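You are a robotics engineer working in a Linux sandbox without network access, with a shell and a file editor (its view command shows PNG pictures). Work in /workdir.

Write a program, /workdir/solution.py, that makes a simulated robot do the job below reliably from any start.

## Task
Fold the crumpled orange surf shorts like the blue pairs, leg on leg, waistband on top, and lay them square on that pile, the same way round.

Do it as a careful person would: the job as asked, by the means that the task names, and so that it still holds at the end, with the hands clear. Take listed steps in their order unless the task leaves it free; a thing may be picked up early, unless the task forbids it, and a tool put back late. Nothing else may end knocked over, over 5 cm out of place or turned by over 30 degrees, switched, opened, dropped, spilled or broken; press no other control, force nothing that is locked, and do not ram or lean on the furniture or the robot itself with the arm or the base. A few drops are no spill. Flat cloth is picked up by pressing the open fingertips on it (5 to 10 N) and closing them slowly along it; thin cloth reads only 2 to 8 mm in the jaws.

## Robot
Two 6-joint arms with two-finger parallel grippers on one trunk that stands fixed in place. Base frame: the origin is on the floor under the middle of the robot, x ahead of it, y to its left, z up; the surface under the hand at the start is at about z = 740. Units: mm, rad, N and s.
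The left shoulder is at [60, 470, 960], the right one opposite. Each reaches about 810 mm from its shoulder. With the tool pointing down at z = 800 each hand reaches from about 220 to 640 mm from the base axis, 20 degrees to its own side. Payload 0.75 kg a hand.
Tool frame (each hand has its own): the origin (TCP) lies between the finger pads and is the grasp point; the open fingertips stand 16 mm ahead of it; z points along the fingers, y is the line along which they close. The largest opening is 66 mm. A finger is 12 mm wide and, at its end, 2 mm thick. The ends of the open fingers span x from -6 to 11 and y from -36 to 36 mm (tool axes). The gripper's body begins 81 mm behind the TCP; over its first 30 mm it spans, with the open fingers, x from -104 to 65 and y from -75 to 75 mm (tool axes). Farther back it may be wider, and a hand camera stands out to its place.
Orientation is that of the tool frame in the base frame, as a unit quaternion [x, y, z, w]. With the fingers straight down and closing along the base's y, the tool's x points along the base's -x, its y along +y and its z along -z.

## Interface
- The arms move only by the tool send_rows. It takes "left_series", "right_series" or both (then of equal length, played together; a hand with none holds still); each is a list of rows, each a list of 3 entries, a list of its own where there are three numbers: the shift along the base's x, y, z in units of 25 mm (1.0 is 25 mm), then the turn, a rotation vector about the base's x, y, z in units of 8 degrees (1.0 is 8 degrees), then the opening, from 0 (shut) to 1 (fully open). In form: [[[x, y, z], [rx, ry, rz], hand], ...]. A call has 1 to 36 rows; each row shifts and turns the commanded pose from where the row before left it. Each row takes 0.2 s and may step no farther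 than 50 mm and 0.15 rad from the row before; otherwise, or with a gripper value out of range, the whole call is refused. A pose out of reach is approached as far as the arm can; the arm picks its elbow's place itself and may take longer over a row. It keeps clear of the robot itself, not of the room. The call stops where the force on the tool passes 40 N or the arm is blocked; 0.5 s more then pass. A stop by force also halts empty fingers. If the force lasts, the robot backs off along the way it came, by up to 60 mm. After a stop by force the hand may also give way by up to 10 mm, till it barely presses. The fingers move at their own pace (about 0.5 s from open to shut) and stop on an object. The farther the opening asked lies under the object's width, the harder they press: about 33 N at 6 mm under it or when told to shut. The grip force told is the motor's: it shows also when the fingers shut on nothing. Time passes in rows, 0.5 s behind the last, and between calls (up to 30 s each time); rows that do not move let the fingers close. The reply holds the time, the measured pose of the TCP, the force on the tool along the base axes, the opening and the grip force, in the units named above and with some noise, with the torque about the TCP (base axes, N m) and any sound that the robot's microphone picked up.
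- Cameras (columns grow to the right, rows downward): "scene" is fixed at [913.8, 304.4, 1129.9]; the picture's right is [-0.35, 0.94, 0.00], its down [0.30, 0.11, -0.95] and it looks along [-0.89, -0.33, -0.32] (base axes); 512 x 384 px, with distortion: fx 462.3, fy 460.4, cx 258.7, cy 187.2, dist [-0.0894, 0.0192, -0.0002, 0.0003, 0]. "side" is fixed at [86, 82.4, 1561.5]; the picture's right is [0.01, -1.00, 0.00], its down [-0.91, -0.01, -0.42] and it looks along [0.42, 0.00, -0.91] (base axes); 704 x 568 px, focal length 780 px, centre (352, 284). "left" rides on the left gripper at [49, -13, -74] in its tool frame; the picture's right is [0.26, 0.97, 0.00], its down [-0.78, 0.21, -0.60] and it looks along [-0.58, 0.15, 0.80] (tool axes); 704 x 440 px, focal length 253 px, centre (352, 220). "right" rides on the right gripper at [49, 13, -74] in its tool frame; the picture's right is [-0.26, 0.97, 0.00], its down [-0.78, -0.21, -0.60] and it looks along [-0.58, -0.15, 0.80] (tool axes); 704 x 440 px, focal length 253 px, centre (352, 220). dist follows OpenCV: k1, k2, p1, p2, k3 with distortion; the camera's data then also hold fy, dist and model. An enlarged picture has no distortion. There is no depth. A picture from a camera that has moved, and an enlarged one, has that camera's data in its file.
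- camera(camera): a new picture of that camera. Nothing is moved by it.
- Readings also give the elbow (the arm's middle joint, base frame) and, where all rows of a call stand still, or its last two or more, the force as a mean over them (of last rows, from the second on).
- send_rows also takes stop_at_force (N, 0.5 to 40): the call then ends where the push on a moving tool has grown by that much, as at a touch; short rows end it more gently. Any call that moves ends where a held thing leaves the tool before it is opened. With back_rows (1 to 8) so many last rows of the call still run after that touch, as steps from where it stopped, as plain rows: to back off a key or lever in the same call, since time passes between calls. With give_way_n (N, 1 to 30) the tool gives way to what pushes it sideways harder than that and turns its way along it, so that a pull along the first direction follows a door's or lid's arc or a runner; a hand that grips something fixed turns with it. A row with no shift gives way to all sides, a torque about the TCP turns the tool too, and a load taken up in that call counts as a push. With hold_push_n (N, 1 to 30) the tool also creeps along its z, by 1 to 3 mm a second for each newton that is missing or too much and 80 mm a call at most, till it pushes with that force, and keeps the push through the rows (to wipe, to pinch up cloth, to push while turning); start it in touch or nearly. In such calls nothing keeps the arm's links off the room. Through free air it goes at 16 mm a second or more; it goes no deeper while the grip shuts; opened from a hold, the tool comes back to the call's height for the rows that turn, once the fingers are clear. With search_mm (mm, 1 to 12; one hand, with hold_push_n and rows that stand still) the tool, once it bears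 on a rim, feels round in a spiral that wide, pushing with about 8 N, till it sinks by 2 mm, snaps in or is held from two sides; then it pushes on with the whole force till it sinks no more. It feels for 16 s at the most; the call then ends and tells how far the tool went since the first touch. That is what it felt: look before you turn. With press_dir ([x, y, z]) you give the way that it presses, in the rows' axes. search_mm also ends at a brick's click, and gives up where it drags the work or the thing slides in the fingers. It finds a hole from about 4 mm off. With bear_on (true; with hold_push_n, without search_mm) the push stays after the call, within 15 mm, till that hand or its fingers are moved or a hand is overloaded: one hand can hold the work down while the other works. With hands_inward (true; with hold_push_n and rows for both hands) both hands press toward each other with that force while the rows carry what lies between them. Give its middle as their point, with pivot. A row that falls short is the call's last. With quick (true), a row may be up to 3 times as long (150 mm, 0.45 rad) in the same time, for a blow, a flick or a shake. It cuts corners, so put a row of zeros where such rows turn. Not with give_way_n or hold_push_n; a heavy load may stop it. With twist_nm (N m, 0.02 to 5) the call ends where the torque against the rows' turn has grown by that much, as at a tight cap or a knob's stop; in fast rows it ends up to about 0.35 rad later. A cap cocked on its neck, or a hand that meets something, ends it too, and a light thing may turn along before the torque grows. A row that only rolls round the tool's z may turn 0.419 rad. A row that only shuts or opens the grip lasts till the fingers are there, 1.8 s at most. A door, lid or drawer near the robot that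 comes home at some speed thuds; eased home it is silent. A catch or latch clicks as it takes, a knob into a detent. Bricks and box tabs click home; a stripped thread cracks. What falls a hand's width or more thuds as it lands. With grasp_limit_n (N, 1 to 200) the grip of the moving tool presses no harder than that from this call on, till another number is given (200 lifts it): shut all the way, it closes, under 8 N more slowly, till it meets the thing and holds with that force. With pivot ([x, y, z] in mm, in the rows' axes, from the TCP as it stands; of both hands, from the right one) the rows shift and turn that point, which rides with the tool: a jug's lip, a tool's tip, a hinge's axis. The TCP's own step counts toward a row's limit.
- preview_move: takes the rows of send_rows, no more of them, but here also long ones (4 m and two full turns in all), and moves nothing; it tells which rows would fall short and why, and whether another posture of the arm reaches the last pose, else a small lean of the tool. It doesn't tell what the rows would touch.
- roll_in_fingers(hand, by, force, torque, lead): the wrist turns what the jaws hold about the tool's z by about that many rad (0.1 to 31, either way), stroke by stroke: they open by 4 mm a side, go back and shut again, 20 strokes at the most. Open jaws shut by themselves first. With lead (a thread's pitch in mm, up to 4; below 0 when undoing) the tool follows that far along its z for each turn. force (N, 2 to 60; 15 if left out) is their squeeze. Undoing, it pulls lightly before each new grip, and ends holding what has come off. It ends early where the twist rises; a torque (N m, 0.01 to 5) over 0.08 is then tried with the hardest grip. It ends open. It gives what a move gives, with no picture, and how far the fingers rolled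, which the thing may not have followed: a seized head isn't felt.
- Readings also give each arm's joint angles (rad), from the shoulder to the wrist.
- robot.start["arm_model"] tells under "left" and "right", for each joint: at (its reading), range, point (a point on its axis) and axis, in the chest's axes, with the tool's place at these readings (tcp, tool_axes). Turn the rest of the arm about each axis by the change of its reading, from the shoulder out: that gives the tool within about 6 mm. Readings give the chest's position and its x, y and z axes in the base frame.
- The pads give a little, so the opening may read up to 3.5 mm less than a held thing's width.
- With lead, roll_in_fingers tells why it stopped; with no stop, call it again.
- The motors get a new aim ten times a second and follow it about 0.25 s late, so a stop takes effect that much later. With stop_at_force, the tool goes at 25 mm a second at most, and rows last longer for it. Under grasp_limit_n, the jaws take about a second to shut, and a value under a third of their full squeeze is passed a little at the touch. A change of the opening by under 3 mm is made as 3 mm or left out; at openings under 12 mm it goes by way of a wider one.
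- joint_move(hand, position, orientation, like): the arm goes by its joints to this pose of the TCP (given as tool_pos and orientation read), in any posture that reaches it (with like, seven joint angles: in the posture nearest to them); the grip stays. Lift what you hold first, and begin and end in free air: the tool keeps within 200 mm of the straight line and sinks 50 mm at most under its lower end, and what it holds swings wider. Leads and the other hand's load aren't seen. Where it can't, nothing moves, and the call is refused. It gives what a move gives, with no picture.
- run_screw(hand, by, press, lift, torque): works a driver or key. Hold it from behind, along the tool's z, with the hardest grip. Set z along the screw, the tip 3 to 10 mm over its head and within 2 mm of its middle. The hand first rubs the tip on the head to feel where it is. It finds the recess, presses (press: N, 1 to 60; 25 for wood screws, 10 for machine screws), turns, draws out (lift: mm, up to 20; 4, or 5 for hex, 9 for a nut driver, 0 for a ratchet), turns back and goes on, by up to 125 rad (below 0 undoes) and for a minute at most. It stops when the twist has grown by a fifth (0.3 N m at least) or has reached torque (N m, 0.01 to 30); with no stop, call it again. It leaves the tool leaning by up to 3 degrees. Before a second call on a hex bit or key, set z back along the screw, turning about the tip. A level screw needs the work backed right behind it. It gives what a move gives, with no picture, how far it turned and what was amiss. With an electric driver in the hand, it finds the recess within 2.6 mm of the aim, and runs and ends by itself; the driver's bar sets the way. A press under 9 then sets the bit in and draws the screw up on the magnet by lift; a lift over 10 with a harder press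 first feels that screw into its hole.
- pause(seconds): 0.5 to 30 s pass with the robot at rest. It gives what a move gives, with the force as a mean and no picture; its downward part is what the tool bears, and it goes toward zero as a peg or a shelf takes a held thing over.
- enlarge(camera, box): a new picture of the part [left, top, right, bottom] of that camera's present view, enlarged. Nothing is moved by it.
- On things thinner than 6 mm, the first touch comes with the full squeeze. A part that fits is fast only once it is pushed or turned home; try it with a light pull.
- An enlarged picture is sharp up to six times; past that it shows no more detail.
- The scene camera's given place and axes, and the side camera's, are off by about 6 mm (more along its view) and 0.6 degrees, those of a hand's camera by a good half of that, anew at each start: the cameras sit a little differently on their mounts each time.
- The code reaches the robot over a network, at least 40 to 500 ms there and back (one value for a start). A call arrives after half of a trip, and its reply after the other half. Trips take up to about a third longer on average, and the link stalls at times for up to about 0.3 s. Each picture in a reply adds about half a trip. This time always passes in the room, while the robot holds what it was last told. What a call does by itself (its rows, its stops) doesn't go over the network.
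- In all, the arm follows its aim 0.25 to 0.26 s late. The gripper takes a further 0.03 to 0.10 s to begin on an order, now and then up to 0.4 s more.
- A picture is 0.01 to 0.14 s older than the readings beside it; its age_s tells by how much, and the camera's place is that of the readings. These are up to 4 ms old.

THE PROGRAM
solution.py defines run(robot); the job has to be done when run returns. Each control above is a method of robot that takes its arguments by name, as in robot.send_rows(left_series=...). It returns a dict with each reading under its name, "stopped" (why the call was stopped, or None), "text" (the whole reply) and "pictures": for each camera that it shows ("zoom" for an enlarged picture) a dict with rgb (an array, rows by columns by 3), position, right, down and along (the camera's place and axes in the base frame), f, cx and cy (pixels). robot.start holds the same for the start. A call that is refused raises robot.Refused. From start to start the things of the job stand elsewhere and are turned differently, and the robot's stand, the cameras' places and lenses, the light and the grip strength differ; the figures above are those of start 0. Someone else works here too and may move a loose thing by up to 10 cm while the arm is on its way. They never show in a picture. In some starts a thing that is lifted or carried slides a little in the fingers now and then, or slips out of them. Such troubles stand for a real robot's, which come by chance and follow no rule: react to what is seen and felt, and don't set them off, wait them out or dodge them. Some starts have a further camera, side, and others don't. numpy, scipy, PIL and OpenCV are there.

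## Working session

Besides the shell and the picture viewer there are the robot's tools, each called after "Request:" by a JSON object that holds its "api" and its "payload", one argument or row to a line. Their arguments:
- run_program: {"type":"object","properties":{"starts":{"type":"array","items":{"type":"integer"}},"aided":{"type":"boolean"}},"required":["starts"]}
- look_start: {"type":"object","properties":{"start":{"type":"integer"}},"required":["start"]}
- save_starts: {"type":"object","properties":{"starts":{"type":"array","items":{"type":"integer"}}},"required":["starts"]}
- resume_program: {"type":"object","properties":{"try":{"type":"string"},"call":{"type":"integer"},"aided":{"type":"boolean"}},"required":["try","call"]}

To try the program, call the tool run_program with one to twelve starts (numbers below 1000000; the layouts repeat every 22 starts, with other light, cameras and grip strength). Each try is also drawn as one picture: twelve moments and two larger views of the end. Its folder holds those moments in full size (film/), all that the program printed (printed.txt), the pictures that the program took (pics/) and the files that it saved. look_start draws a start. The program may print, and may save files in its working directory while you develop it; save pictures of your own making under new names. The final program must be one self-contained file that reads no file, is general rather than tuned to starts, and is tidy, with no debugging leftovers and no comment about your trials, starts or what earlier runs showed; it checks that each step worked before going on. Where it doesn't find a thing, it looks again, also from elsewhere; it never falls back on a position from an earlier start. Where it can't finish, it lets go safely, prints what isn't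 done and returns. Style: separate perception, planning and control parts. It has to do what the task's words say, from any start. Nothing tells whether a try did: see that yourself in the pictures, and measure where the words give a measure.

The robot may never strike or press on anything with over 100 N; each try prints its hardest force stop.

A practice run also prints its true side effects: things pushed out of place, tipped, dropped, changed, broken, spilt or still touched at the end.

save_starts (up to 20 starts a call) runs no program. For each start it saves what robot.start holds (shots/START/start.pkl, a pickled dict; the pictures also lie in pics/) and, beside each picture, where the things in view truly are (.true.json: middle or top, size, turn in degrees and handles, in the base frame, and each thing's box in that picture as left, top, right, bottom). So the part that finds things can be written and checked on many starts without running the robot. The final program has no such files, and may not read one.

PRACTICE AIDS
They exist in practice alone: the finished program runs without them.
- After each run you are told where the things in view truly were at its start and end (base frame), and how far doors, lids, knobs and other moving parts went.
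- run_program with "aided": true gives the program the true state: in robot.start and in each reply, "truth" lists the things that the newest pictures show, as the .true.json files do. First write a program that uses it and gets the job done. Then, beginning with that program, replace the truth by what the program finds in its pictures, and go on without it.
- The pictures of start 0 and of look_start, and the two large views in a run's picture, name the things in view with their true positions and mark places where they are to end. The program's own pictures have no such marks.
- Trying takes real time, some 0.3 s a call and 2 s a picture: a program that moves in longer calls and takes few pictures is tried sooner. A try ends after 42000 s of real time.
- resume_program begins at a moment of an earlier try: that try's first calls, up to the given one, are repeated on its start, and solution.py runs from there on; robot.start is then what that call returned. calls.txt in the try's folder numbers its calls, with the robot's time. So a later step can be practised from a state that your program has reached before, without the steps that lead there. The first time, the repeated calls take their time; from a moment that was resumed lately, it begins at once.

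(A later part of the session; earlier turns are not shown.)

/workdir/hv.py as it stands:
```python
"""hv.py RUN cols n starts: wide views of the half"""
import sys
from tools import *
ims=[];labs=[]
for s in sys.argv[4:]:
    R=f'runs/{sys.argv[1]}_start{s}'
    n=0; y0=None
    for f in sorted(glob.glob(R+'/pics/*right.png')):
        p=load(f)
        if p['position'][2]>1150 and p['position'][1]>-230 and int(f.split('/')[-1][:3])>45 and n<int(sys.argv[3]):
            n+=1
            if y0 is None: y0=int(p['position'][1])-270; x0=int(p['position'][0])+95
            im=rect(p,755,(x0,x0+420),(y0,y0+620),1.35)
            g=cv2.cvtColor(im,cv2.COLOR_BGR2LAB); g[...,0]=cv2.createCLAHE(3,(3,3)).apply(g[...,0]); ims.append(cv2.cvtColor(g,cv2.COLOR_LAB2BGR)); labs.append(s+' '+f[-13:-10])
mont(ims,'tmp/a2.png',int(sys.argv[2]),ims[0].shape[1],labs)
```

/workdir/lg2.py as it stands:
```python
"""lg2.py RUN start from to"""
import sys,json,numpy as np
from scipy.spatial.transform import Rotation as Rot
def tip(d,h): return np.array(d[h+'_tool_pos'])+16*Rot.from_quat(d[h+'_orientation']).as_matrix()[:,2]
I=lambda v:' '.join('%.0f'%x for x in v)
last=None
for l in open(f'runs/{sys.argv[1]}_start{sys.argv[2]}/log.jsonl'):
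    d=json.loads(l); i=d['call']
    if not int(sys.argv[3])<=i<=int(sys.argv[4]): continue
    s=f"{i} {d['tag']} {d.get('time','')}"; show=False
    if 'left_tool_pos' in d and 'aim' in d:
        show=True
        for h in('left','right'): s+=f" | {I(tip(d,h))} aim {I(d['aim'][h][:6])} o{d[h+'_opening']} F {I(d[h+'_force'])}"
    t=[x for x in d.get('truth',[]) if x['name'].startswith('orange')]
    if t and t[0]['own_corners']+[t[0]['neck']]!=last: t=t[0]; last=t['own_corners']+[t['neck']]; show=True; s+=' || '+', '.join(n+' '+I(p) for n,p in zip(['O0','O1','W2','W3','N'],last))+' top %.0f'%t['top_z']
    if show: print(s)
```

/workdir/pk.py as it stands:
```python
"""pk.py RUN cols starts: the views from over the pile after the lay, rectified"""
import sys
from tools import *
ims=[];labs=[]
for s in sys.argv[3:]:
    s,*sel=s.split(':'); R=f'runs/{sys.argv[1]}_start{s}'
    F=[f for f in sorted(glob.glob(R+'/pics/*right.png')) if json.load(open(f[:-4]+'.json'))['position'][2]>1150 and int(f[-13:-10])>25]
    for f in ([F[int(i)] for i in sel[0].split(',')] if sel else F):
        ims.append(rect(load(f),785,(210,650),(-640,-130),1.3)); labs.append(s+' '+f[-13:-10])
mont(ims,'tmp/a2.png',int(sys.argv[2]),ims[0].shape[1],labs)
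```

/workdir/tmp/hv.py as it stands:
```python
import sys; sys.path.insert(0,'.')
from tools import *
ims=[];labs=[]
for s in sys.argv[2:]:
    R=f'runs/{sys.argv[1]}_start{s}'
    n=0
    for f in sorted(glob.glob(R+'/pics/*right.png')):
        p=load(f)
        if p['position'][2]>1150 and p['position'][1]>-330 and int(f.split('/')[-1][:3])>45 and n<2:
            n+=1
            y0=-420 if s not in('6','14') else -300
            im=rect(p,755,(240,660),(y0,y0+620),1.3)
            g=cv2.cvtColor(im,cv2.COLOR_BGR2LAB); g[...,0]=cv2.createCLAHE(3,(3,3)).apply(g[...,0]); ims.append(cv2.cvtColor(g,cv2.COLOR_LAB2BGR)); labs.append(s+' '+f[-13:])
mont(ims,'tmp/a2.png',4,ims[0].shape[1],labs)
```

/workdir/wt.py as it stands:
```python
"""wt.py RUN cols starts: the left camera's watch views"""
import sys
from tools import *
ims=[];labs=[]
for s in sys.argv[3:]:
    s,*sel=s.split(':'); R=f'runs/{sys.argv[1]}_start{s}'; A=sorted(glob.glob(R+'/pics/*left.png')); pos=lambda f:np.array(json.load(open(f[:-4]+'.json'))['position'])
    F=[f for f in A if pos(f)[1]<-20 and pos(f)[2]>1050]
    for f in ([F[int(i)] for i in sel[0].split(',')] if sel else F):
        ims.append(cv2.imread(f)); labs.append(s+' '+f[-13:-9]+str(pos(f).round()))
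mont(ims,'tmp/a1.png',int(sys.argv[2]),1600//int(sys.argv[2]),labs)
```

Request:
{"api": "run_program", "payload": {
  "starts": [6,13,21,18,7,3,15,9,11,14,1,19],
  "aided": true
}}

```text
start 6: the program ran to its end; ended at 159 s after 123 calls; force stops 0; side effects: none; picture: runs/038_start6/film.png
truly, at the start (base frame, mm): orange surf shorts middle [447.0, 39.0, 767.0], its own corners (two of the hem, then the upper outer ends) [[496.0, 9.0, 741.0], [471.0, 130.0, 741.0], [483.0, 74.0, 753.0], [535.0, 52.0, 741.0]], the middle of its top edge [450.0, 181.0, 773.0], 24% lying open
truly, at the end (base frame, mm): orange surf shorts middle [438.0, -368.0, 783.0], its own corners (two of the hem, then the upper outer ends) [[511.0, -499.0, 785.0], [534.0, -482.0, 786.0], [572.0, -444.0, 775.0], [566.0, -447.0, 809.0]], the middle of its top edge [588.0, -274.0, 807.0], 28% lying open
variant 0 1 0 392; pile 294 -254 err -12 9, 0 9, 10 -7; waist True 4.9/16; pinch lean 0 4.2/33 4.5/33; 392>372 F-0 4.2; wipe z 730; 
 half t105 turn -5 x 277 gap 502 W -3 187 O 460 293 side 475 | err N -26 11 W -6 28 O 464 249 , 485 225 dW 9 top 788; 8:-0.77/17; 9:-1.04/24; 6:-0.78/21; 3:0.44/19; -1:0.54/18; -4:0.40/18; 2:0.07/2; roll 2.2; pinch lean 6 7.7/25 8.0/30; span 177 6.6/21 7.7/30; laid 7.3/28; 
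h 175 90 th 50 N None / 224 -199 L388; h 212 185 th 47 N 239 -111 / 239 -114 L204; h 128 228 th 22 N 289 -35 / 281 -36 L105; h 81 210 th 6 N 317 3 / 292 -4 L54; h 59 197 th -1 N 323 19 / 294 10 L28; h 36 182 th -8 N 326 36 / 293 24 L12; h 36 182 th -8 N 326 37 / 293 25 L12; 
 over -25 23 17 -58 true -13 17 10 -65 off | box 28 -10, 13 252, 274 195, 295 24 | O 212 249, O 236 232, W 274 195, W 268 198, N 293 25 top 817 t 157.1; LET GO; Not done: the shorts lie folded on the pile, but off its far edge by 23 mm, left edge by 17 mm, right edge by -58 mm

start 13: the program ran to its end; ended at 157 s after 124 calls; force stops 0; side effects: none; picture: runs/038_start13/film.png
truly, at the start (base frame, mm): orange surf shorts middle [498.0, 135.0, 767.0], its own corners (two of the hem, then the upper outer ends) [[531.0, 88.0, 741.0], [556.0, 210.0, 741.0], [545.0, 153.0, 753.0], [584.0, 112.0, 741.0]], the middle of its top edge [557.0, 265.0, 774.0], 24% lying open; folded blue shorts middle [486.0, -360.0, 764.0], turned -89.0 degrees; folded blue shorts middle [478.0, -363.0, 748.0], turned -91.0 degrees
truly, at the end (base frame, mm): orange surf shorts middle [475.0, -325.0, 783.0], its own corners (two of the hem, then the upper outer ends) [[538.0, -482.0, 785.0], [562.0, -456.0, 783.0], [604.0, -378.0, 774.0], [605.0, -396.0, 798.0]], the middle of its top edge [615.0, -217.0, 809.0], 30% lying open
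variant 1 -0.4 0 408; pile 344 -204 err 8 8, 0 -2, -1 -8; draw -21 -163; waist True 4.9/24; pinch lean 0 4.9/24 4.6/24; 392>364 F1 4.2; wipe z 762; draw 0 48; 
 half t108 turn -5 x 350 gap 384 W -9 193 O 479 305 side 500 | err N -16 18 W 7 21 O 476 277 , 470 257 dW 9 top 811; 8:-0.62/17; 9:-0.85/25; 6:-0.61/21; 2:-0.67/20; -1:-0.18/16; -4:0.58/19; -3:0.22/1; roll -3.6; pinch lean 24 4.9/3 11.8/24; span 197 2.3/24 6.8/19; laid 6.1/18; 
h 210 101 th 50 N None / 245 -184 L315; h 184 223 th 36 N 255 -65 / 257 -63 L155; h 110 222 th 14 N 289 -32 / 282 -29 L84; h 71 205 th 3 N 305 -8 / 288 -9 L98; h 31 181 th -9 N 312 19 / 289 14 L32; h 28 200 th -5 N 297 19 / 273 18 L8; h 32 204 th -4 N 294 18 / 271 18 L3; 
 over -1 -9 19 -26 true 2 -7 16 -36 off | box -2 267, 222 252, 271 13, 24 -16 | O 189 281, O 213 256, W 257 179, W 257 197, N 270 18 top 809 t 154.8; LET GO; Not done: the shorts lie folded on the pile, but off its left edge by 19 mm, right edge by -26 mm

start 21: the program ran to its end; ended at 144 s after 124 calls; force stops 0; side effects: none; picture: runs/038_start21/film.png
truly, at the start (base frame, mm): orange surf shorts middle [482.0, 81.0, 767.0], its own corners (two of the hem, then the upper outer ends) [[515.0, 34.0, 741.0], [541.0, 155.0, 741.0], [529.0, 99.0, 753.0], [568.0, 58.0, 741.0]], the middle of its top edge [542.0, 210.0, 773.0], 24% lying open; folded blue shorts middle [436.0, -360.0, 764.0], turned -89.0 degrees; folded blue shorts middle [428.0, -363.0, 748.0], turned -91.0 degrees
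truly, at the end (base frame, mm): orange surf shorts middle [417.0, -328.0, 784.0], its own corners (two of the hem, then the upper outer ends) [[428.0, -485.0, 778.0], [481.0, -467.0, 782.0], [550.0, -399.0, 774.0], [555.0, -392.0, 812.0]], the middle of its top edge [581.0, -217.0, 796.0], 30% lying open
variant 2 1 35 408; pile 294 -204 err 14 10, 7 -7, -6 -10; draw 0 -86; waist True 3.2/33; pinch lean 2 3.2/33 3.6/34; 392>382 F-0 3.2; wipe z 762; draw 0 71; 
 half t101 turn -3 x 292 gap 382 W 4 184 O 464 295 side 474 | err N -6 4 W -3 6 O 450 260 , 458 229 dW 10 top 811; 8:-0.47/12; 9:-0.75/22; 6:-0.51/20; 2:-0.44/19; -1:-0.53/18; -4:0.41/20; -4:0.09/-2; roll -4.6; pinch lean 9 8.6/21 8.3/20; span 201 8.6/20 6.8/16; laid 6.8/14; 
h 218 102 th 50 N None / 257 -189 L299; h 177 220 th 30 N 278 -66 / 293 -67 L157; h 102 207 th 8 N 290 -28 / 317 -28 L212; h 17 149 th -17 N 298 19 / 322 25 L78; h 6 175 th -14 N 314 34 / 303 25 L45; h 27 212 th -4 N 297 25 / 286 18 L6; 
 over 16 -7 9 -15 true 23 8 19 -34 off | box -23 260, 177 274, 286 18, 22 -19 | O 129 283, O 182 266, W 252 199, W 257 193, N 286 18 top 818 t 142.2; LET GO; Not done: the shorts lie folded on the pile, but off its near edge by 16 mm

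start 18: the program ran to its end; ended at 136 s after 112 calls; force stops 1, the hardest at 49 N; side effects: none; picture: runs/038_start18/film.png
truly, at the start (base frame, mm): orange surf shorts middle [476.0, 23.0, 767.0], its own corners (two of the hem, then the upper outer ends) [[518.0, -17.0, 741.0], [519.0, 108.0, 741.0], [519.0, 50.0, 753.0], [565.0, 17.0, 741.0]], the middle of its top edge [509.0, 162.0, 773.0], 24% lying open; folded blue shorts middle [436.0, -410.0, 764.0], turned -89.0 degrees; folded blue shorts middle [428.0, -413.0, 748.0], turned -91.0 degrees
truly, at the end (base frame, mm): orange surf shorts middle [386.0, 12.0, 750.0], its own corners (two of the hem, then the upper outer ends) [[456.0, -190.0, 766.0], [469.0, -218.0, 761.0], [476.0, 195.0, 767.0], [483.0, 205.0, 792.0]], the middle of its top edge [330.0, 256.0, 775.0], 45% lying open; folded blue shorts middle [436.0, -410.0, 764.0], turned -89.0 degrees; folded blue shorts middle [428.0, -413.0, 748.0], turned -91.0 degrees
variant 3 -0.4 35 392; pile 294 -254 err -11 12, 2 9, 10 -7; waist True 4.3/33; pinch lean 0 4.3/33 4.7/33; 392>369 F-2 4.3; wipe z 730; !76 t=92.5 right hand out of reach, row 6 (row 6: joint 2 at its end (1 is at the shoulder); sho; !77 t=93.7 right hand out of reach, row 1 (row 1: joint 2 at its end (1 is at the shoulder); sho; !78 t=94.7 right hand out of reach, row 1 (row 1: joint 2 at its end (1 is at the shoulder); sho; !79 t=96.6 right hand out of reach, row 5 (row 5: joint 2 at its end (1 is at the shoulder); sho; !81 t=101.0 right hand out of reach, row 5 (row 5: the arm is stretched; short by 34.0 mm and 0.0; !108 t=132.2 stopped in row 1 (left h the force on the tool passed its limit at 49 N (the readings; LET GO; Not done: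 the shorts do not lie leg on leg

start 7: the program ran to its end; ended at 170 s after 130 calls; force stops 0; side effects: none; picture: runs/038_start7/film.png
truly, at the start (base frame, mm): orange surf shorts middle [488.0, 18.0, 767.0], its own corners (two of the hem, then the upper outer ends) [[536.0, -14.0, 741.0], [515.0, 108.0, 741.0], [525.0, 51.0, 753.0], [576.0, 28.0, 741.0]], the middle of its top edge [496.0, 160.0, 773.0], 24% lying open; folded blue shorts middle [436.0, -410.0, 764.0], turned -89.0 degrees; folded blue shorts middle [428.0, -413.0, 748.0], turned -91.0 degrees
truly, at the end (base frame, mm): orange surf shorts middle [427.0, -384.0, 783.0], its own corners (two of the hem, then the upper outer ends) [[443.0, -548.0, 785.0], [463.0, -532.0, 797.0], [574.0, -459.0, 774.0], [569.0, -449.0, 808.0]], the middle of its top edge [594.0, -288.0, 789.0], 30% lying open
variant 4 1 0 408; pile 294 -254 err 9 2, 6 -6, -5 -11; waist True 3.4/28; pinch lean 0 3.4/29 6.3/23; 392>377 F-3 5.9; wipe z 730; 
 half t88 turn -4 x 294 gap 477 W 19 187 O 459 292 side 452 | err N -25 18 W -1 7 O 446 241 , 455 239 dW 16 top 785; wipe z 730; 
 half t105 turn -4 x 302 gap 473 W 26 185 O 456 291 side 444 | err N -26 19 W -2 7 O 441 235 , 450 231 dW 10 top 785; wipe z 730; 
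 half t122 turn -4 x 307 gap 466 W 26 184 O 453 288 side 440 | err N -25 20 W -2 8 O 437 229 , 445 226 dW 11 top 785; 8:-0.67/16; 9:-0.89/24; 6:-0.62/22; 3:-0.52/20; -1:-0.39/18; -4:0.63/18; -4:0.09/0; roll -4.4; pinch lean 4 8.9/26 8.0/22; span 185 3.6/33 7.5/20; laid 7.2/20; 
h 211 94 th 50 N None / 208 -191 L319; h 184 217 th 41 N 238 -81 / 263 -71 L164; h 108 231 th 20 N 278 -40 / 295 -16 L85; h 69 217 th 11 N 292 -14 / 303 8 L45; h 28 197 th -2 N 295 15 / 299 39 L5; 
 over 22 14 16 -20 true 17 21 14 -20 off | box -17 256, 276 210, 294 30, 41 -14 | O 144 297, O 164 281, W 276 210, W 271 200, N 299 39 top 816 t 167.8; LET GO; Not done: the shorts lie folded on the pile, but off its near edge by 22 mm, left edge by 16 mm

start 3: the program ran to its end; ended at 128 s after 114 calls; force stops 0; side effects: none; picture: runs/038_start3/film.png
truly, at the start (base frame, mm): orange surf shorts middle [474.0, 66.0, 767.0], its own corners (two of the hem, then the upper outer ends) [[513.0, 24.0, 741.0], [522.0, 148.0, 741.0], [519.0, 90.0, 753.0], [562.0, 54.0, 741.0]], the middle of its top edge [516.0, 203.0, 773.0], 24% lying open; folded blue shorts middle [436.0, -360.0, 764.0], turned -89.0 degrees; folded blue shorts middle [428.0, -363.0, 748.0], turned -91.0 degrees
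truly, at the end (base frame, mm): orange surf shorts middle [439.0, -329.0, 782.0], its own corners (two of the hem, then the upper outer ends) [[476.0, -491.0, 779.0], [489.0, -476.0, 783.0], [597.0, -389.0, 766.0], [584.0, -381.0, 808.0]], the middle of its top edge [596.0, -216.0, 796.0], 30% lying open
variant 5 -0.4 0 392; pile 294 -204 err -5 17, 2 9, 9 -10; waist True 4.2/18; pinch lean 14 4.2/18 7.6/22; 392>384 F-3 5.0; wipe z 762; draw 0 58; 
 half t85 turn -3 x 290 gap 388 W 1 188 O 468 298 side 480 | err N -9 10 W 7 8 O 472 269 , 465 261 dW 16 top 799; 8:-0.83/18; 9:-1.07/25; 6:-0.79/23; 3:0.24/22; -1:0.52/22; -4:0.54/23; 2:0.05/0; roll 1.7; pinch lean 2 8.1/11 6.7/21; span 182 5.0/3 6.4/19; laid 6.2/19; 
h 178 84 th 50 N None / 209 -211 L391; h 215 189 th 49 N 231 -125 / 236 -124 L205; h 130 230 th 23 N 286 -53 / 285 -48 L105; h 80 213 th 13 N 305 -24 / 299 -25 L56; h 54 209 th 7 N 311 -4 / 302 -1 L29; h 29 195 th -2 N 317 16 / 301 17 L4; 
 over -17 25 11 -28 true -10 23 8 -27 off | box 10 264, 299 190, 301 17, 41 -8 | O 177 290, O 190 275, W 299 190, W 287 182, N 301 17 top 814 t 126.3; LET GO; Not done: the shorts lie folded on the pile, but off its far edge by 25 mm, right edge by -28 mm

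start 15: the program ran to its end; ended at 146 s after 122 calls; force stops 0; side effects: none; picture: runs/038_start15/film.png
truly, at the start (base frame, mm): orange surf shorts middle [465.0, 72.0, 767.0], its own corners (two of the hem, then the upper outer ends) [[511.0, 37.0, 741.0], [497.0, 160.0, 741.0], [504.0, 103.0, 753.0], [554.0, 77.0, 741.0]], the middle of its top edge [481.0, 213.0, 773.0], 24% lying open; folded blue shorts middle [436.0, -410.0, 764.0], turned -89.0 degrees; folded blue shorts middle [428.0, -413.0, 748.0], turned -91.0 degrees
truly, at the end (base frame, mm): orange surf shorts middle [425.0, -383.0, 782.0], its own corners (two of the hem, then the upper outer ends) [[473.0, -526.0, 777.0], [488.0, -522.0, 793.0], [577.0, -447.0, 777.0], [560.0, -445.0, 808.0]], the middle of its top edge [578.0, -283.0, 798.0], 29% lying open
variant 6 1 35 392; pile 294 -254 err 6 4, 6 -2, -0 -6; waist True 7.0/1; pinch lean 0 3.4/20 9.2/22; 392>382 F-3 6.0; wipe z 730; 
 half t74 turn -5 x 303 gap 484 W 19 191 O 461 294 side 453 | err N -22 18 W 2 7 O 455 243 , 460 233 dW 16 top 784; wipe z 730; 
 half t89 turn -6 x 314 gap 478 W 22 188 O 454 289 side 444 | err N -22 19 W 0 11 O 449 235 , 452 226 dW 14 top 784; wipe z 730; 
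 half t105 turn -6 x 318 gap 472 W 22 187 O 450 287 side 440 | err N -23 20 W -1 12 O 444 231 , 448 222 dW 16 top 785; 8:-0.65/15; 9:-0.86/24; 6:-0.58/21; 3:-0.55/19; -1:-0.13/19; -4:0.58/19; -3:0.09/-0; roll -3.4; pinch lean 5 8.0/16 9.0/22; span 193 4.2/22 7.6/20; laid 7.2/20; 
h 209 105 th 50 N None / 216 -188 L311; h 181 221 th 41 N 230 -87 / 254 -75 L162; h 107 239 th 20 N 271 -42 / 279 -19 L84; h 68 226 th 12 N 287 -16 / 284 6 L43; h 29 208 th 0 N 287 10 / 283 32 L7; 
 over 6 4 9 -33 true 8 16 9 -44 off | box -8 259, 279 196, 294 34, 24 -9 | O 174 273, O 189 269, W 279 196, W 262 194, N 283 32 top 816 t 144.6; LET GO; Not done: the shorts lie folded on the pile, but off its right edge by -33 mm

start 9: the program ran to its end; ended at 155 s after 118 calls; force stops 0; side effects: none; picture: runs/038_start9/film.png
truly, at the start (base frame, mm): orange surf shorts middle [478.0, 160.0, 767.0], its own corners (two of the hem, then the upper outer ends) [[530.0, 135.0, 741.0], [491.0, 253.0, 741.0], [510.0, 199.0, 753.0], [564.0, 183.0, 741.0]], the middle of its top edge [465.0, 302.0, 774.0], 24% lying open; folded blue shorts middle [436.0, -310.0, 764.0], turned -89.0 degrees; folded blue shorts middle [428.0, -313.0, 748.0], turned -91.0 degrees
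truly, at the end (base frame, mm): orange surf shorts middle [412.0, -273.0, 783.0], its own corners (two of the hem, then the upper outer ends) [[455.0, -427.0, 779.0], [506.0, -404.0, 785.0], [558.0, -337.0, 777.0], [554.0, -329.0, 808.0]], the middle of its top edge [561.0, -157.0, 799.0], 30% lying open
variant 7 -0.4 35 408; pile 294 -154 err 1 19, 2 5, -1 2; draw -1 -93; waist True 3.8/30; pinch lean 2 3.8/29 6.7/6; 392>383 F-2 3.4; wipe z 762; draw 0 59; 
 half t105 turn -4 x 290 gap 388 W -2 185 O 462 294 side 477 | err N -8 15 W 3 15 O 457 271 , 459 239 dW 21 top 805; 8:-0.53/14; 9:-0.95/22; 6:-0.83/20; 2:-0.34/19; -1:0.36/16; -4:0.46/15; 0:0.10/-1; roll -0.5; pinch lean 16 9.0/30 7.8/15; span 174 6.3/22 7.6/14; laid 6.9/12; 
h 184 87 th 50 N None / 213 -208 L372; h 207 193 th 52 N 214 -118 / 227 -116 L196; h 121 228 th 28 N 252 -57 / 260 -48 L100; h 73 217 th 19 N 272 -37 / 268 -32 L52; h 49 210 th 15 N 278 -24 / 270 -17 L27; h 24 202 th 8 N 275 -9 / 268 -0 L44; h 19 201 th 8 N 273 -8 / 268 5 L61; 
 over 12 3 7 -18 true 18 -8 7 -41 off | box -18 259, 207 254, 270 10, 4 -7 | O 156 276, O 207 254, W 261 188, W 257 180, N 267 8 top 816 t 154.8; The shorts lie folded on the pile.

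start 11: the program ran to its end; ended at 157 s after 135 calls; force stops 0; side effects: none; picture: runs/038_start11/film.png
truly, at the start (base frame, mm): orange surf shorts middle [469.0, 63.0, 767.0], its own corners (two of the hem, then the upper outer ends) [[505.0, 19.0, 741.0], [520.0, 143.0, 741.0], [514.0, 85.0, 753.0], [556.0, 48.0, 741.0]], the middle of its top edge [516.0, 198.0, 773.0], 24% lying open; folded blue shorts middle [436.0, -410.0, 764.0], turned -89.0 degrees; folded blue shorts middle [428.0, -413.0, 748.0], turned -91.0 degrees
truly, at the end (base frame, mm): orange surf shorts middle [394.0, -377.0, 781.0], its own corners (two of the hem, then the upper outer ends) [[434.0, -540.0, 774.0], [435.0, -531.0, 796.0], [565.0, -420.0, 780.0], [537.0, -434.0, 805.0]], the middle of its top edge [549.0, -263.0, 810.0], 31% lying open
variant 8 1 0 392; pile 294 -254 err 1 6, 2 1, 5 -7; waist True 3.8/21; pinch lean 12 3.8/21 8.0/5; 392>380 F-3 3.4; wipe z 730; 
 half t80 turn -4 x 313 gap 472 W 11 186 O 449 286 side 450 | err N -16 -4 W 14 41 O 453 246 , 431 267 dW 93 top 781; wipe z 730; PILE MOVED 78 1 -3; 
 half t96 turn -5 x 319 gap 468 W 10 185 O 458 292 side 461 | err N -14 -5 W 14 40 O 448 249 , 428 272 dW 91 top 782; wipe z 730; 
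 half t112 turn -5 x 323 gap 463 W 12 185 O 454 289 side 454 | err N -14 -4 W 15 39 O 445 244 , 431 270 dW 90 top 782; 8:-0.74/17; 9:-0.91/24; 6:-0.75/20; 2:-0.73/20; -1:0.50/19; -4:0.64/19; -2:0.17/-0; roll -1.7; pinch lean 8 8.4/10 8.7/18; span 180 8.4/10 8.0/17; laid 8.0/16; 
h 192 92 th 50 N None / 182 -223 L350; h 199 203 th 50 N 213 -119 / 210 -117 L184; h 116 233 th 28 N 252 -71 / 244 -67 L95; h 70 223 th 18 N 265 -47 / 257 -45 L49; h 47 214 th 17 N 267 -35 / 261 -35 L71; h 13 204 th 10 N 273 -19 / 256 -15 L88; h -11 189 th 2 N 275 -3 / 252 3 L75; 
 over 26 -16 11 -32 true 24 -10 -1 -34 off | box -24 11, -23 273, 268 160, 260 1 | O 139 283, O 140 273, W 268 160, W 240 175, N 249 4 top 812 t 155.4; LET GO; Not done: the shorts lie folded on the pile, but off its near edge by 26 mm, right edge by -32 mm

start 14: the program ran to its end; ended at 186 s after 146 calls; force stops 0; side effects: none; picture: runs/038_start14/film.png
truly, at the start (base frame, mm): orange surf shorts middle [448.0, 134.0, 767.0], its own corners (two of the hem, then the upper outer ends) [[486.0, 90.0, 741.0], [499.0, 214.0, 741.0], [494.0, 156.0, 753.0], [536.0, 120.0, 741.0]], the middle of its top edge [495.0, 269.0, 773.0], 24% lying open; shallow washing basket middle [770.0, 550.0, 775.0], turned -90.0 degrees
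truly, at the end (base frame, mm): orange surf shorts middle [411.0, -372.0, 783.0], its own corners (two of the hem, then the upper outer ends) [[445.0, -525.0, 784.0], [464.0, -509.0, 793.0], [552.0, -440.0, 777.0], [539.0, -450.0, 802.0]], the middle of its top edge [570.0, -279.0, 801.0], 29% lying open
variant 9 -0.4 0 408; pile 294 -254 err 9 7, 9 -4, -2 -11; draw 13 -120; waist True 4.8/24; pinch lean 0 4.8/24 5.3/20; 392>374 F-3 5.0; wipe z 730; 
 half t100 turn -4 x 288 gap 482 W 5 192 O 447 285 side 452 | err N -28 6 W 0 17 O 457 232 , 466 228 dW 4 top 787; wipe z 730; 
 half t118 turn -5 x 293 gap 479 W 8 192 O 448 285 side 450 | err N -29 8 W -0 18 O 455 231 , 462 224 dW 11 top 787; wipe z 730; 
 half t136 turn -5 x 295 gap 474 W 7 193 O 460 293 side 464 | err N -29 9 W 1 18 O 450 232 , 455 224 dW 12 top 788; 8:-0.66/15; 9:-0.90/22; 6:-0.65/20; 2:-0.54/19; -1:-0.11/18; -4:0.57/19; -3:0.04/-0; roll -3.0; pinch lean 5 8.4/29 8.4/16; span 187 7.3/25 7.8/15; laid 7.6/15; 
h 205 93 th 50 N None / 248 -190 L329; h 190 213 th 37 N 264 -71 / 265 -72 L161; h 112 209 th 13 N 294 -33 / 297 -31 L149; h 49 173 th -6 N 326 9 / 311 8 L165; h -3 123 th -26 N 334 56 / 302 46 L84; h 6 159 th -18 N 320 48 / 289 38 L49; h 17 179 th -12 N 309 39 / 281 33 L24; 
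 over 23 -5 12 -36 true 29 3 16 -36 off | box -29 248, 147 281, 281 23, 15 -16 | O 146 274, O 165 258, W 254 191, W 241 200, N 275 30 top 811 t 184.6; LET GO; Not done: the shorts lie folded on the pile, but off its near edge by 23 mm, right edge by -36 mm

start 1: the program ran to its end; ended at 113 s after 98 calls; force stops 0; side effects: none; picture: runs/038_start1/film.png
truly, at the start (base frame, mm): orange surf shorts middle [471.0, 75.0, 767.0], its own corners (two of the hem, then the upper outer ends) [[508.0, 32.0, 741.0], [521.0, 155.0, 741.0], [516.0, 98.0, 753.0], [558.0, 61.0, 741.0]], the middle of its top edge [516.0, 210.0, 773.0], 24% lying open
truly, at the end (base frame, mm): orange surf shorts middle [427.0, -384.0, 783.0], its own corners (two of the hem, then the upper outer ends) [[483.0, -542.0, 774.0], [502.0, -525.0, 787.0], [576.0, -438.0, 775.0], [560.0, -436.0, 812.0]], the middle of its top edge [572.0, -266.0, 793.0], 30% lying open
variant 10 1 35 408; pile 294 -254 err 6 5, 5 -3, -1 -7; waist True 6.5/4; pinch lean 10 6.5/4 5.2/9; 392>386 F-5 4.1; wipe z 730; 
 half t73 turn -3 x 296 gap 485 W 10 193 O 470 300 side 473 | err N -28 10 W 0 11 O 467 264 , 451 261 dW 14 top 788; 9:-0.77/19; 9:-0.96/26; 6:-0.70/23; 2:-0.88/22; -1:0.20/20; -4:0.56/20; -1:0.14/0; roll -1.9; pinch lean 14 9.2/31 7.6/30; span 193 7.4/25 7.0/28; laid 7.0/28; 
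h 208 106 th 50 N None / 227 -187 L311; h 182 219 th 42 N 230 -89 / 243 -80 L164; h 107 238 th 21 N 266 -42 / 269 -30 L84; h 67 228 th 13 N 281 -20 / 276 -9 L44; h 28 211 th 3 N 276 2 / 278 16 L15; 
 over -5 2 6 -21 true -3 0 -3 -17 OK | box 3 267, 186 300, 277 15, 14 3 | O 184 291, O 203 275, W 278 189, W 263 187, N 277 17 top 818 t 112.5; The shorts lie folded on the pile.

start 19: the program ran to its end; ended at 130 s after 118 calls; force stops 0; side effects: none; picture: runs/038_start19/film.png
truly, at the start (base frame, mm): orange surf shorts middle [452.0, 200.0, 767.0], its own corners (two of the hem, then the upper outer ends) [[504.0, 173.0, 741.0], [469.0, 293.0, 741.0], [486.0, 237.0, 753.0], [539.0, 219.0, 741.0]], the middle of its top edge [445.0, 342.0, 773.0], 24% lying open; folded blue shorts middle [436.0, -310.0, 764.0], turned -89.0 degrees; folded blue shorts middle [428.0, -313.0, 748.0], turned -91.0 degrees
truly, at the end (base frame, mm): orange surf shorts middle [436.0, -283.0, 783.0], its own corners (two of the hem, then the upper outer ends) [[471.0, -438.0, 779.0], [498.0, -439.0, 783.0], [584.0, -340.0, 776.0], [579.0, -339.0, 809.0]], the middle of its top edge [587.0, -166.0, 796.0], 30% lying open
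variant 11 -0.4 35 392; pile 294 -154 err 1 20, 4 7, 7 -5; draw 0 -119; waist True 6.3/2; pinch lean 6 6.3/2 5.5/14; 392>382 F-0 4.2; wipe z 762; draw 0 56; 
 half t90 turn -3 x 289 gap 391 W 0 187 O 471 300 side 484 | err N -8 10 W 6 6 O 455 271 , 476 257 dW 12 top 800; 8:-0.68/17; 9:-1.01/23; 6:-0.86/20; 2:0.15/20; -0:0.41/18; !97 t=98.9 right hand out of reach, row 1 (row 1: the arm would meet the other arm; short by 1.0; -1:0.41/18; 2:0.51/14; roll 1.5; pinch lean 20 9.7/20 11.8/20; span 185 6.9/14 8.2/13; laid 8.6/14; 
h 186 101 th 50 N None / 220 -200 L350; h 202 198 th 46 N 233 -111 / 232 -114 L190; h 124 235 th 25 N 267 -47 / 270 -46 L102; h 76 224 th 15 N 291 -20 / 288 -21 L54; h 52 216 th 8 N 295 -7 / 292 -3 L28; h 28 201 th 0 N 299 11 / 293 15 L13; 
 over -20 24 0 -13 true -7 17 -6 -28 off | box 7 264, 199 289, 295 14, 34 6 | O 172 287, O 199 289, W 286 191, W 281 190, N 292 17 top 816 t 128.5; LET GO; Not done: the shorts lie folded on the pile, but off its far edge by 24 mm
```

```bash
cd /workdir; python pk.py 038 4 6:-1 13:-1 21:-1 7:-1 3:-1 15:-1 9:-1 11:-1 14:-1 1:-1 19:-1; cp tmp/a2.png tmp/a3.png; python hv.py 038 3 1 6 13 21 18 7 3 15 9 11 14 1 19; python geo2.py 'runs/038_start*' | cut -c1-230
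```

```text
038_start1   aimH  519  -64 slide    3   14 slideC    1    1 dW   -2  -14 dN    1  -16 dO   20   29 | pre CN 252 HW 269 post CN 235 HW 242 CH 211 up CN 220 HW 223 o 7.0
      packet: N  264   -0 hip    3  264 W  266  171 LH 263 O  185  279  203  261 | O rel. H-N: [308  75 144] [308  75 144] [318  95 141] [324  91 145] [323  88 152] [321  86 152]
038_start11  aimH  527  -94 slide    2   10 slideC    5    3 dW    0  -16 dN    2  -23 dO   25   20 | pre CN 268 HW 240 post CN 242 HW 215 CH 194 up CN 234 HW 200 o 8.0
      packet: N  273    0 hip   -7  262 W  273  164 LH 280 O  155  276  156  267 | O rel. H-N: [322  66 129] [322  66 129] [326  84 124] [331  74 137] [331  66 140] [332  64 141] [329  63 140] [324  62 140] [317  50 127]
038_start13  aimH  575 -102 slide    3   19 slideC   -3    0 dW    4  -14 dN    8  -14 dO    8   14 | pre CN 238 HW 261 post CN 225 HW 229 CH 218 up CN 208 HW 213 o 6.8
      packet: N  249    0 hip   12  284 W  258  170 LH 246 O  203  272  224  244 | O rel. H-N: [301  79 139] [301  79 139] [310 107 145] [313  98 141] [310  96 156] [309  98 156] [309  97 151] [307  94 149]
038_start14  aimH  495  -75 slide    1   11 slideC    2    0 dW   -3  -15 dN   -1  -22 dO   28   16 | pre CN 256 HW 261 post CN 234 HW 235 CH 202 up CN 212 HW 217 o 7.8
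      packet: N  264   -0 hip    2  267 W  266  168 LH 263 O  179  262  195  244 | O rel. H-N: [303  67 115] [303  67 115] [312 101 118] [314  94 140] [314  91 139] [313  90 139] [310  80 132] [306  73 126] [301  64 119]
038_start15  aimH  517  -98 slide    0   11 slideC    2   -1 dW    1  -14 dN    6  -19 dO   18    4 | pre CN 244 HW 268 post CN 227 HW 243 CH 207 up CN 209 HW 221 o 7.6
      packet: N  262    0 hip   10  269 W  275  163 LH 265 O  192  255  206  249 | O rel. H-N: [303  71 129] [303  71 129] [313  96 130] [316  93 134] [313  91 136] [312  90 135]
038_start19  aimH  509  -27 slide   10   10 slideC    4    2 dW    6  -18 dN    8  -15 dO   24   30 | pre CN 249 HW 267 post CN 231 HW 240 CH 208 up CN 225 HW 228 o 8.2
      packet: N  259    0 hip  -15  259 W  258  174 LH 273 O  150  275  178  275 | O rel. H-N: [316  57 146] [317  57 146] [328  81 137] [323  74 137] [325  69 147] [323  71 150] [321  70 153]
038_start21  aimH  521 -101 slide    4   11 slideC    5    1 dW   -4  -17 dN    1  -23 dO   17   24 | pre CN 260 HW 271 post CN 236 HW 245 CH 217 up CN 225 HW 229 o 6.8
      packet: N  267    0 hip   -6  282 W  260  181 LH 266 O  147  284  198  260 | O rel. H-N: [316  66 135] [316  66 135] [329  91 135] [331  81 136] [332  82 138] [337  84 134] [331  70 121]
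038_start3   aimH  505  -88 slide    3   10 slideC    3    2 dW   -9  -14 dN   -6  -25 dO   22   34 | pre CN 254 HW 268 post CN 228 HW 247 CH 199 up CN 218 HW 229 o 6.4
      packet: N  262   -0 hip   -4  274 W  270  169 LH 274 O  164  284  176  268 | O rel. H-N: [311  54 128] [312  55 128] [330  95  99] [327  84 124] [327  71 142] [325  72 143] [322  70 145]
038_start6   aimH  481  -32 slide    1   12 slideC    1    3 dW    2  -12 dN    5  -19 dO   38   34 | pre CN 251 HW 248 post CN 229 HW 225 CH 194 up CN 209 HW 208 o 7.7
      packet: N  268   -0 hip   21  262 W  269  173 LH 248 O  217  232  238  213 | O rel. H-N: [300 111 133] [300 110 134] [307 134 116] [309 121 128] [300 121 139] [297 119 140] [298 119 140] [298 119 140] [297 120 140]
038_start7   aimH  499 -104 slide    3   11 slideC   -3   -0 dW    2  -16 dN    3  -17 dO   16    6 | pre CN 247 HW 273 post CN 231 HW 246 CH 206 up CN 218 HW 225 o 7.5
      packet: N  264    0 hip   -2  276 W  272  167 LH 274 O  164  284  180  264 | O rel. H-N: [301  55 128] [301  55 128] [317  73 130] [323  71 135] [322  68 137] [320  66 136]
038_start9   aimH  498  -35 slide    1   11 slideC    1    2 dW    1  -12 dN    7  -13 dO   13   23 | pre CN 245 HW 263 post CN 230 HW 240 CH 191 up CN 214 HW 222 o 7.6
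      packet: N  263   -0 hip   -7  266 W  265  176 LH 272 O  168  274  218  249 | O rel. H-N: [304  73 154] [304  73 154] [320 110 142] [314 100 145] [317  96 158] [316  95 158] [314  96 159] [314  92 154] [314  96 160]
```

View /workdir/tmp/a3.png

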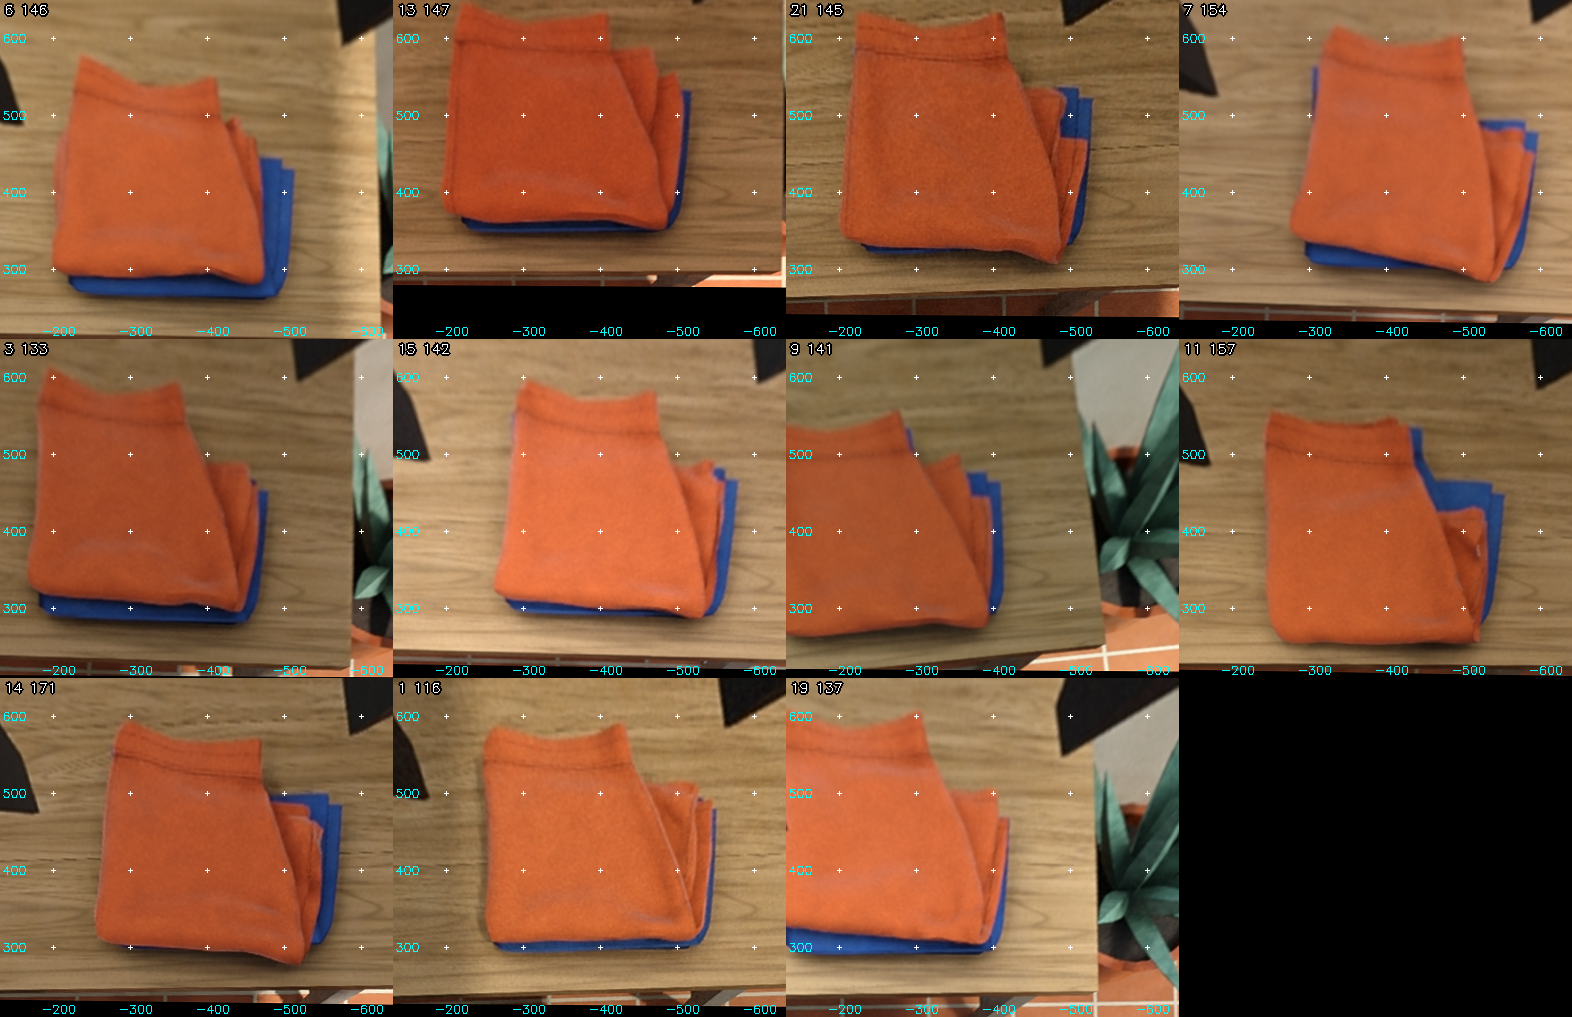

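View /workdir/tmp/a2.png

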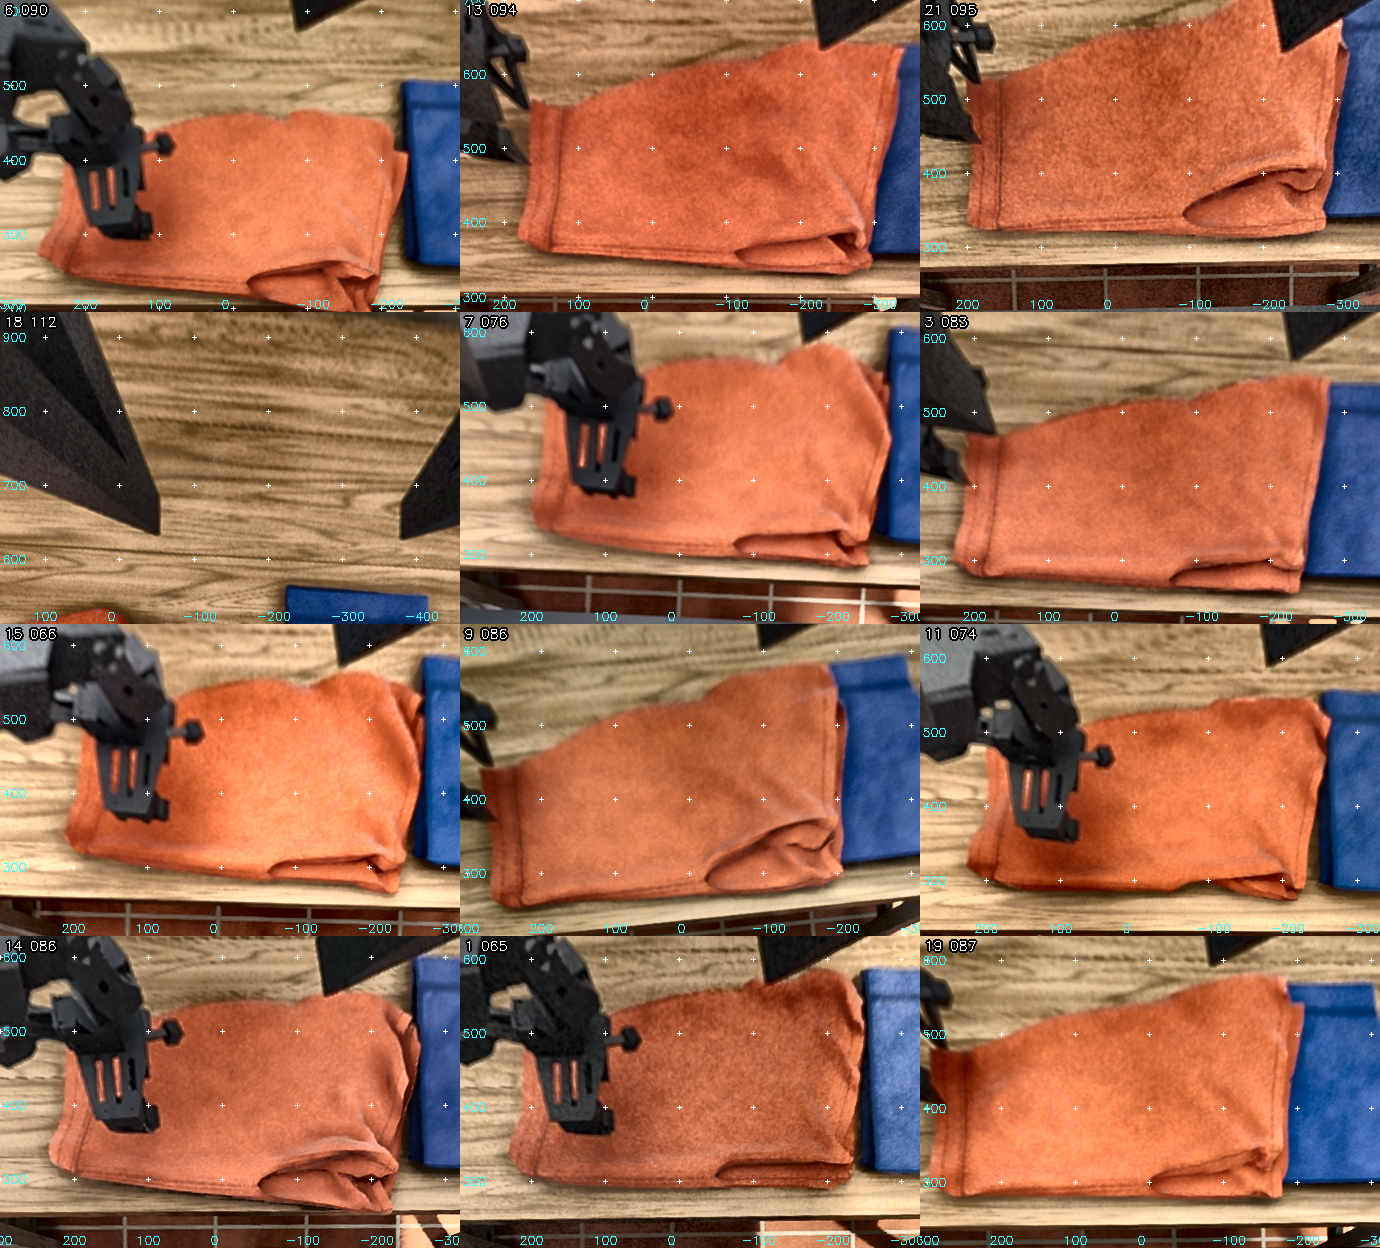

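```bash
cd /workdir; python wt.py 038 2 7:0,-1 15:0,-1 6:0,-1; cp tmp/a1.png tmp/a3.png; python lg2.py 038 18 58 76 | cut -c1-220; ls runs/038_start18/pics | tr '\n' ' '
```

```text
58 move 61.5 | 488 150 791 aim 492 146 794 -11 24 -49 o65.9 F -4 2 1 | 339 21 773 aim 340 25 775 4 0 0 o65.9 F 0 -0 1 || O0 518 -17 741, O1 519 108 741, W2 519 50 753, W3 565 17 741, N 509 162 773 top 825
59 move 62.7 | 489 149 791 aim 489 146 789 -11 24 -49 o65.9 F 2 -0 2 | 340 21 772 aim 340 25 775 4 0 0 o65.9 F -0 -1 1
60 move 63.9 | 486 149 787 aim 484 146 784 -11 24 -49 o65.9 F 2 -0 2 | 340 21 772 aim 340 25 775 4 0 0 o65.9 F 0 -1 1
61 move 66.8 | 478 139 771 aim 483 140 771 -11 25 -49 o4.3 F -3 -1 2 | 339 21 772 aim 340 25 775 4 0 0 o65.9 F -0 0 0 || O0 518 -16 741, O1 519 108 741, W2 519 51 753, W3 564 17 741, N 510 161 773 top 808
62 move 70.5 | 478 139 771 aim 483 140 771 -11 25 -49 o4.3 F -1 -0 2 | 337 19 744 aim 332 21 738 4 0 0 o4.7 F 1 1 8 || O0 517 -14 741, O1 519 108 741, W2 518 50 753, W3 564 16 742, N 511 161 774 top 808
63 move 74.5 | 548 220 1147 aim 549 230 1150 -90 23 -40 o4.3 F -10 -0 -5 | 545 -149 1167 aim 549 -162 1175 85 36 0 o4.3 F -7 -2 -6 || O0 549 -162 986, O1 519 -159 953, W2 626 193 1011, W3 653 225 1052, N 562 227 1183 top
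64 move 79.2 | 300 204 771 aim 299 210 760 -45 33 -30 o4.3 F 2 -6 1 | 296 -177 787 aim 299 -182 785 85 0 0 o4.3 F 3 9 -3 || O0 455 -190 767, O1 469 -218 762, W2 459 212 776, W3 465 225 799, N 336 222 785 top 815
65 move 81.2 | 298 269 843 aim 299 270 840 -45 33 -30 o23.4 F 3 -1 -3 | 294 -185 869 aim 299 -182 875 85 0 0 o39.4 F -0 0 -4 || O0 456 -190 766, O1 469 -218 761, W2 462 214 772, W3 470 227 794, N 307 259 778 top 802
66 move 83.0 | 297 240 839 aim 299 235 837 0 0 0 o65.9 F -3 4 0 | 294 -185 869 aim 299 -182 875 85 0 0 o39.4 F -1 0 -2 || O0 456 -190 766, O1 469 -218 761, W2 462 214 771, W3 470 227 794, N 307 259 777 top 802
68 move 84.8 | 255 327 842 aim 253 330 837 0 0 0 o65.9 F 2 -2 -1 | 295 -185 870 aim 299 -182 875 85 0 0 o39.4 F 0 -0 -3
70 move 86.5 | 280 473 843 aim 281 476 837 0 0 0 o65.9 F -2 1 0 | 295 -185 870 aim 299 -182 875 85 0 0 o39.4 F 1 2 -3
72 move 88.3 | 253 518 843 aim 249 522 837 0 0 0 o65.9 F 3 1 -1 | 295 -185 871 aim 299 -182 875 85 0 0 o39.4 F 0 1 -2
74 move 89.8 | 258 609 841 aim 262 614 837 0 0 0 o65.9 F -3 -1 -1 | 295 -185 871 aim 299 -182 875 85 0 0 o39.4 F 1 -0 -3
76 move 92.5 | 305 474 846 aim 305 474 846 90 -0 1 o65.9 F -3 -0 0 | 398 238 833 aim 398 238 833 66 63 2 o65.9 F -7 -12 2
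000_left.json 000_left.png 000_right.json 000_right.png 000_scene.json 000_scene.png 000_side.json 000_side.png 002_left.json 002_left.png 003_right.json 003_right.png 005_right.json 005_right.png 008_right.json 008_right.png 010_right.json 010_right.png 012_right.json 012_right.png 015_right.json 015_right.png 017_right.json 017_right.png 019_right.json 019_right.png 022_right.json 022_right.png 024_right.json 024_right.png 026_right.json 026_right.png 029_right.json 029_right.png 031_left.json 031_left.png 034_left.json 034_left.png 036_left.json 036_left.png 038_left.json 038_left.png 041_left.json 041_left.png 043_left.json 043_left.png 045_right.json 045_right.png 048_right.json 048_right.png 052_left.json 052_left.png 065_left.json 065_left.png 081_left.json 081_left.png 083_left.json 083_left.png 086_left.json 086_left.png 088_left.json 088_left.png 090_left.json 090_left.png 099_right.json 099_right.png 102_right.json 102_right.png 105_right.json 105_right.png 108_right.json 108_right.png 110_right.json 110_right.png 112_right.json 112_right.png 115_right.json 115_right.png 117_right.json 117_right.png 119_right.json 119_right.png 122_right.json 122_right.png 124_left.json 124_left.png 126_left.json 126_left.png 129_left.json 129_left.png 131_left.json 131_left.png 133_left.json 133_left.png 
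```

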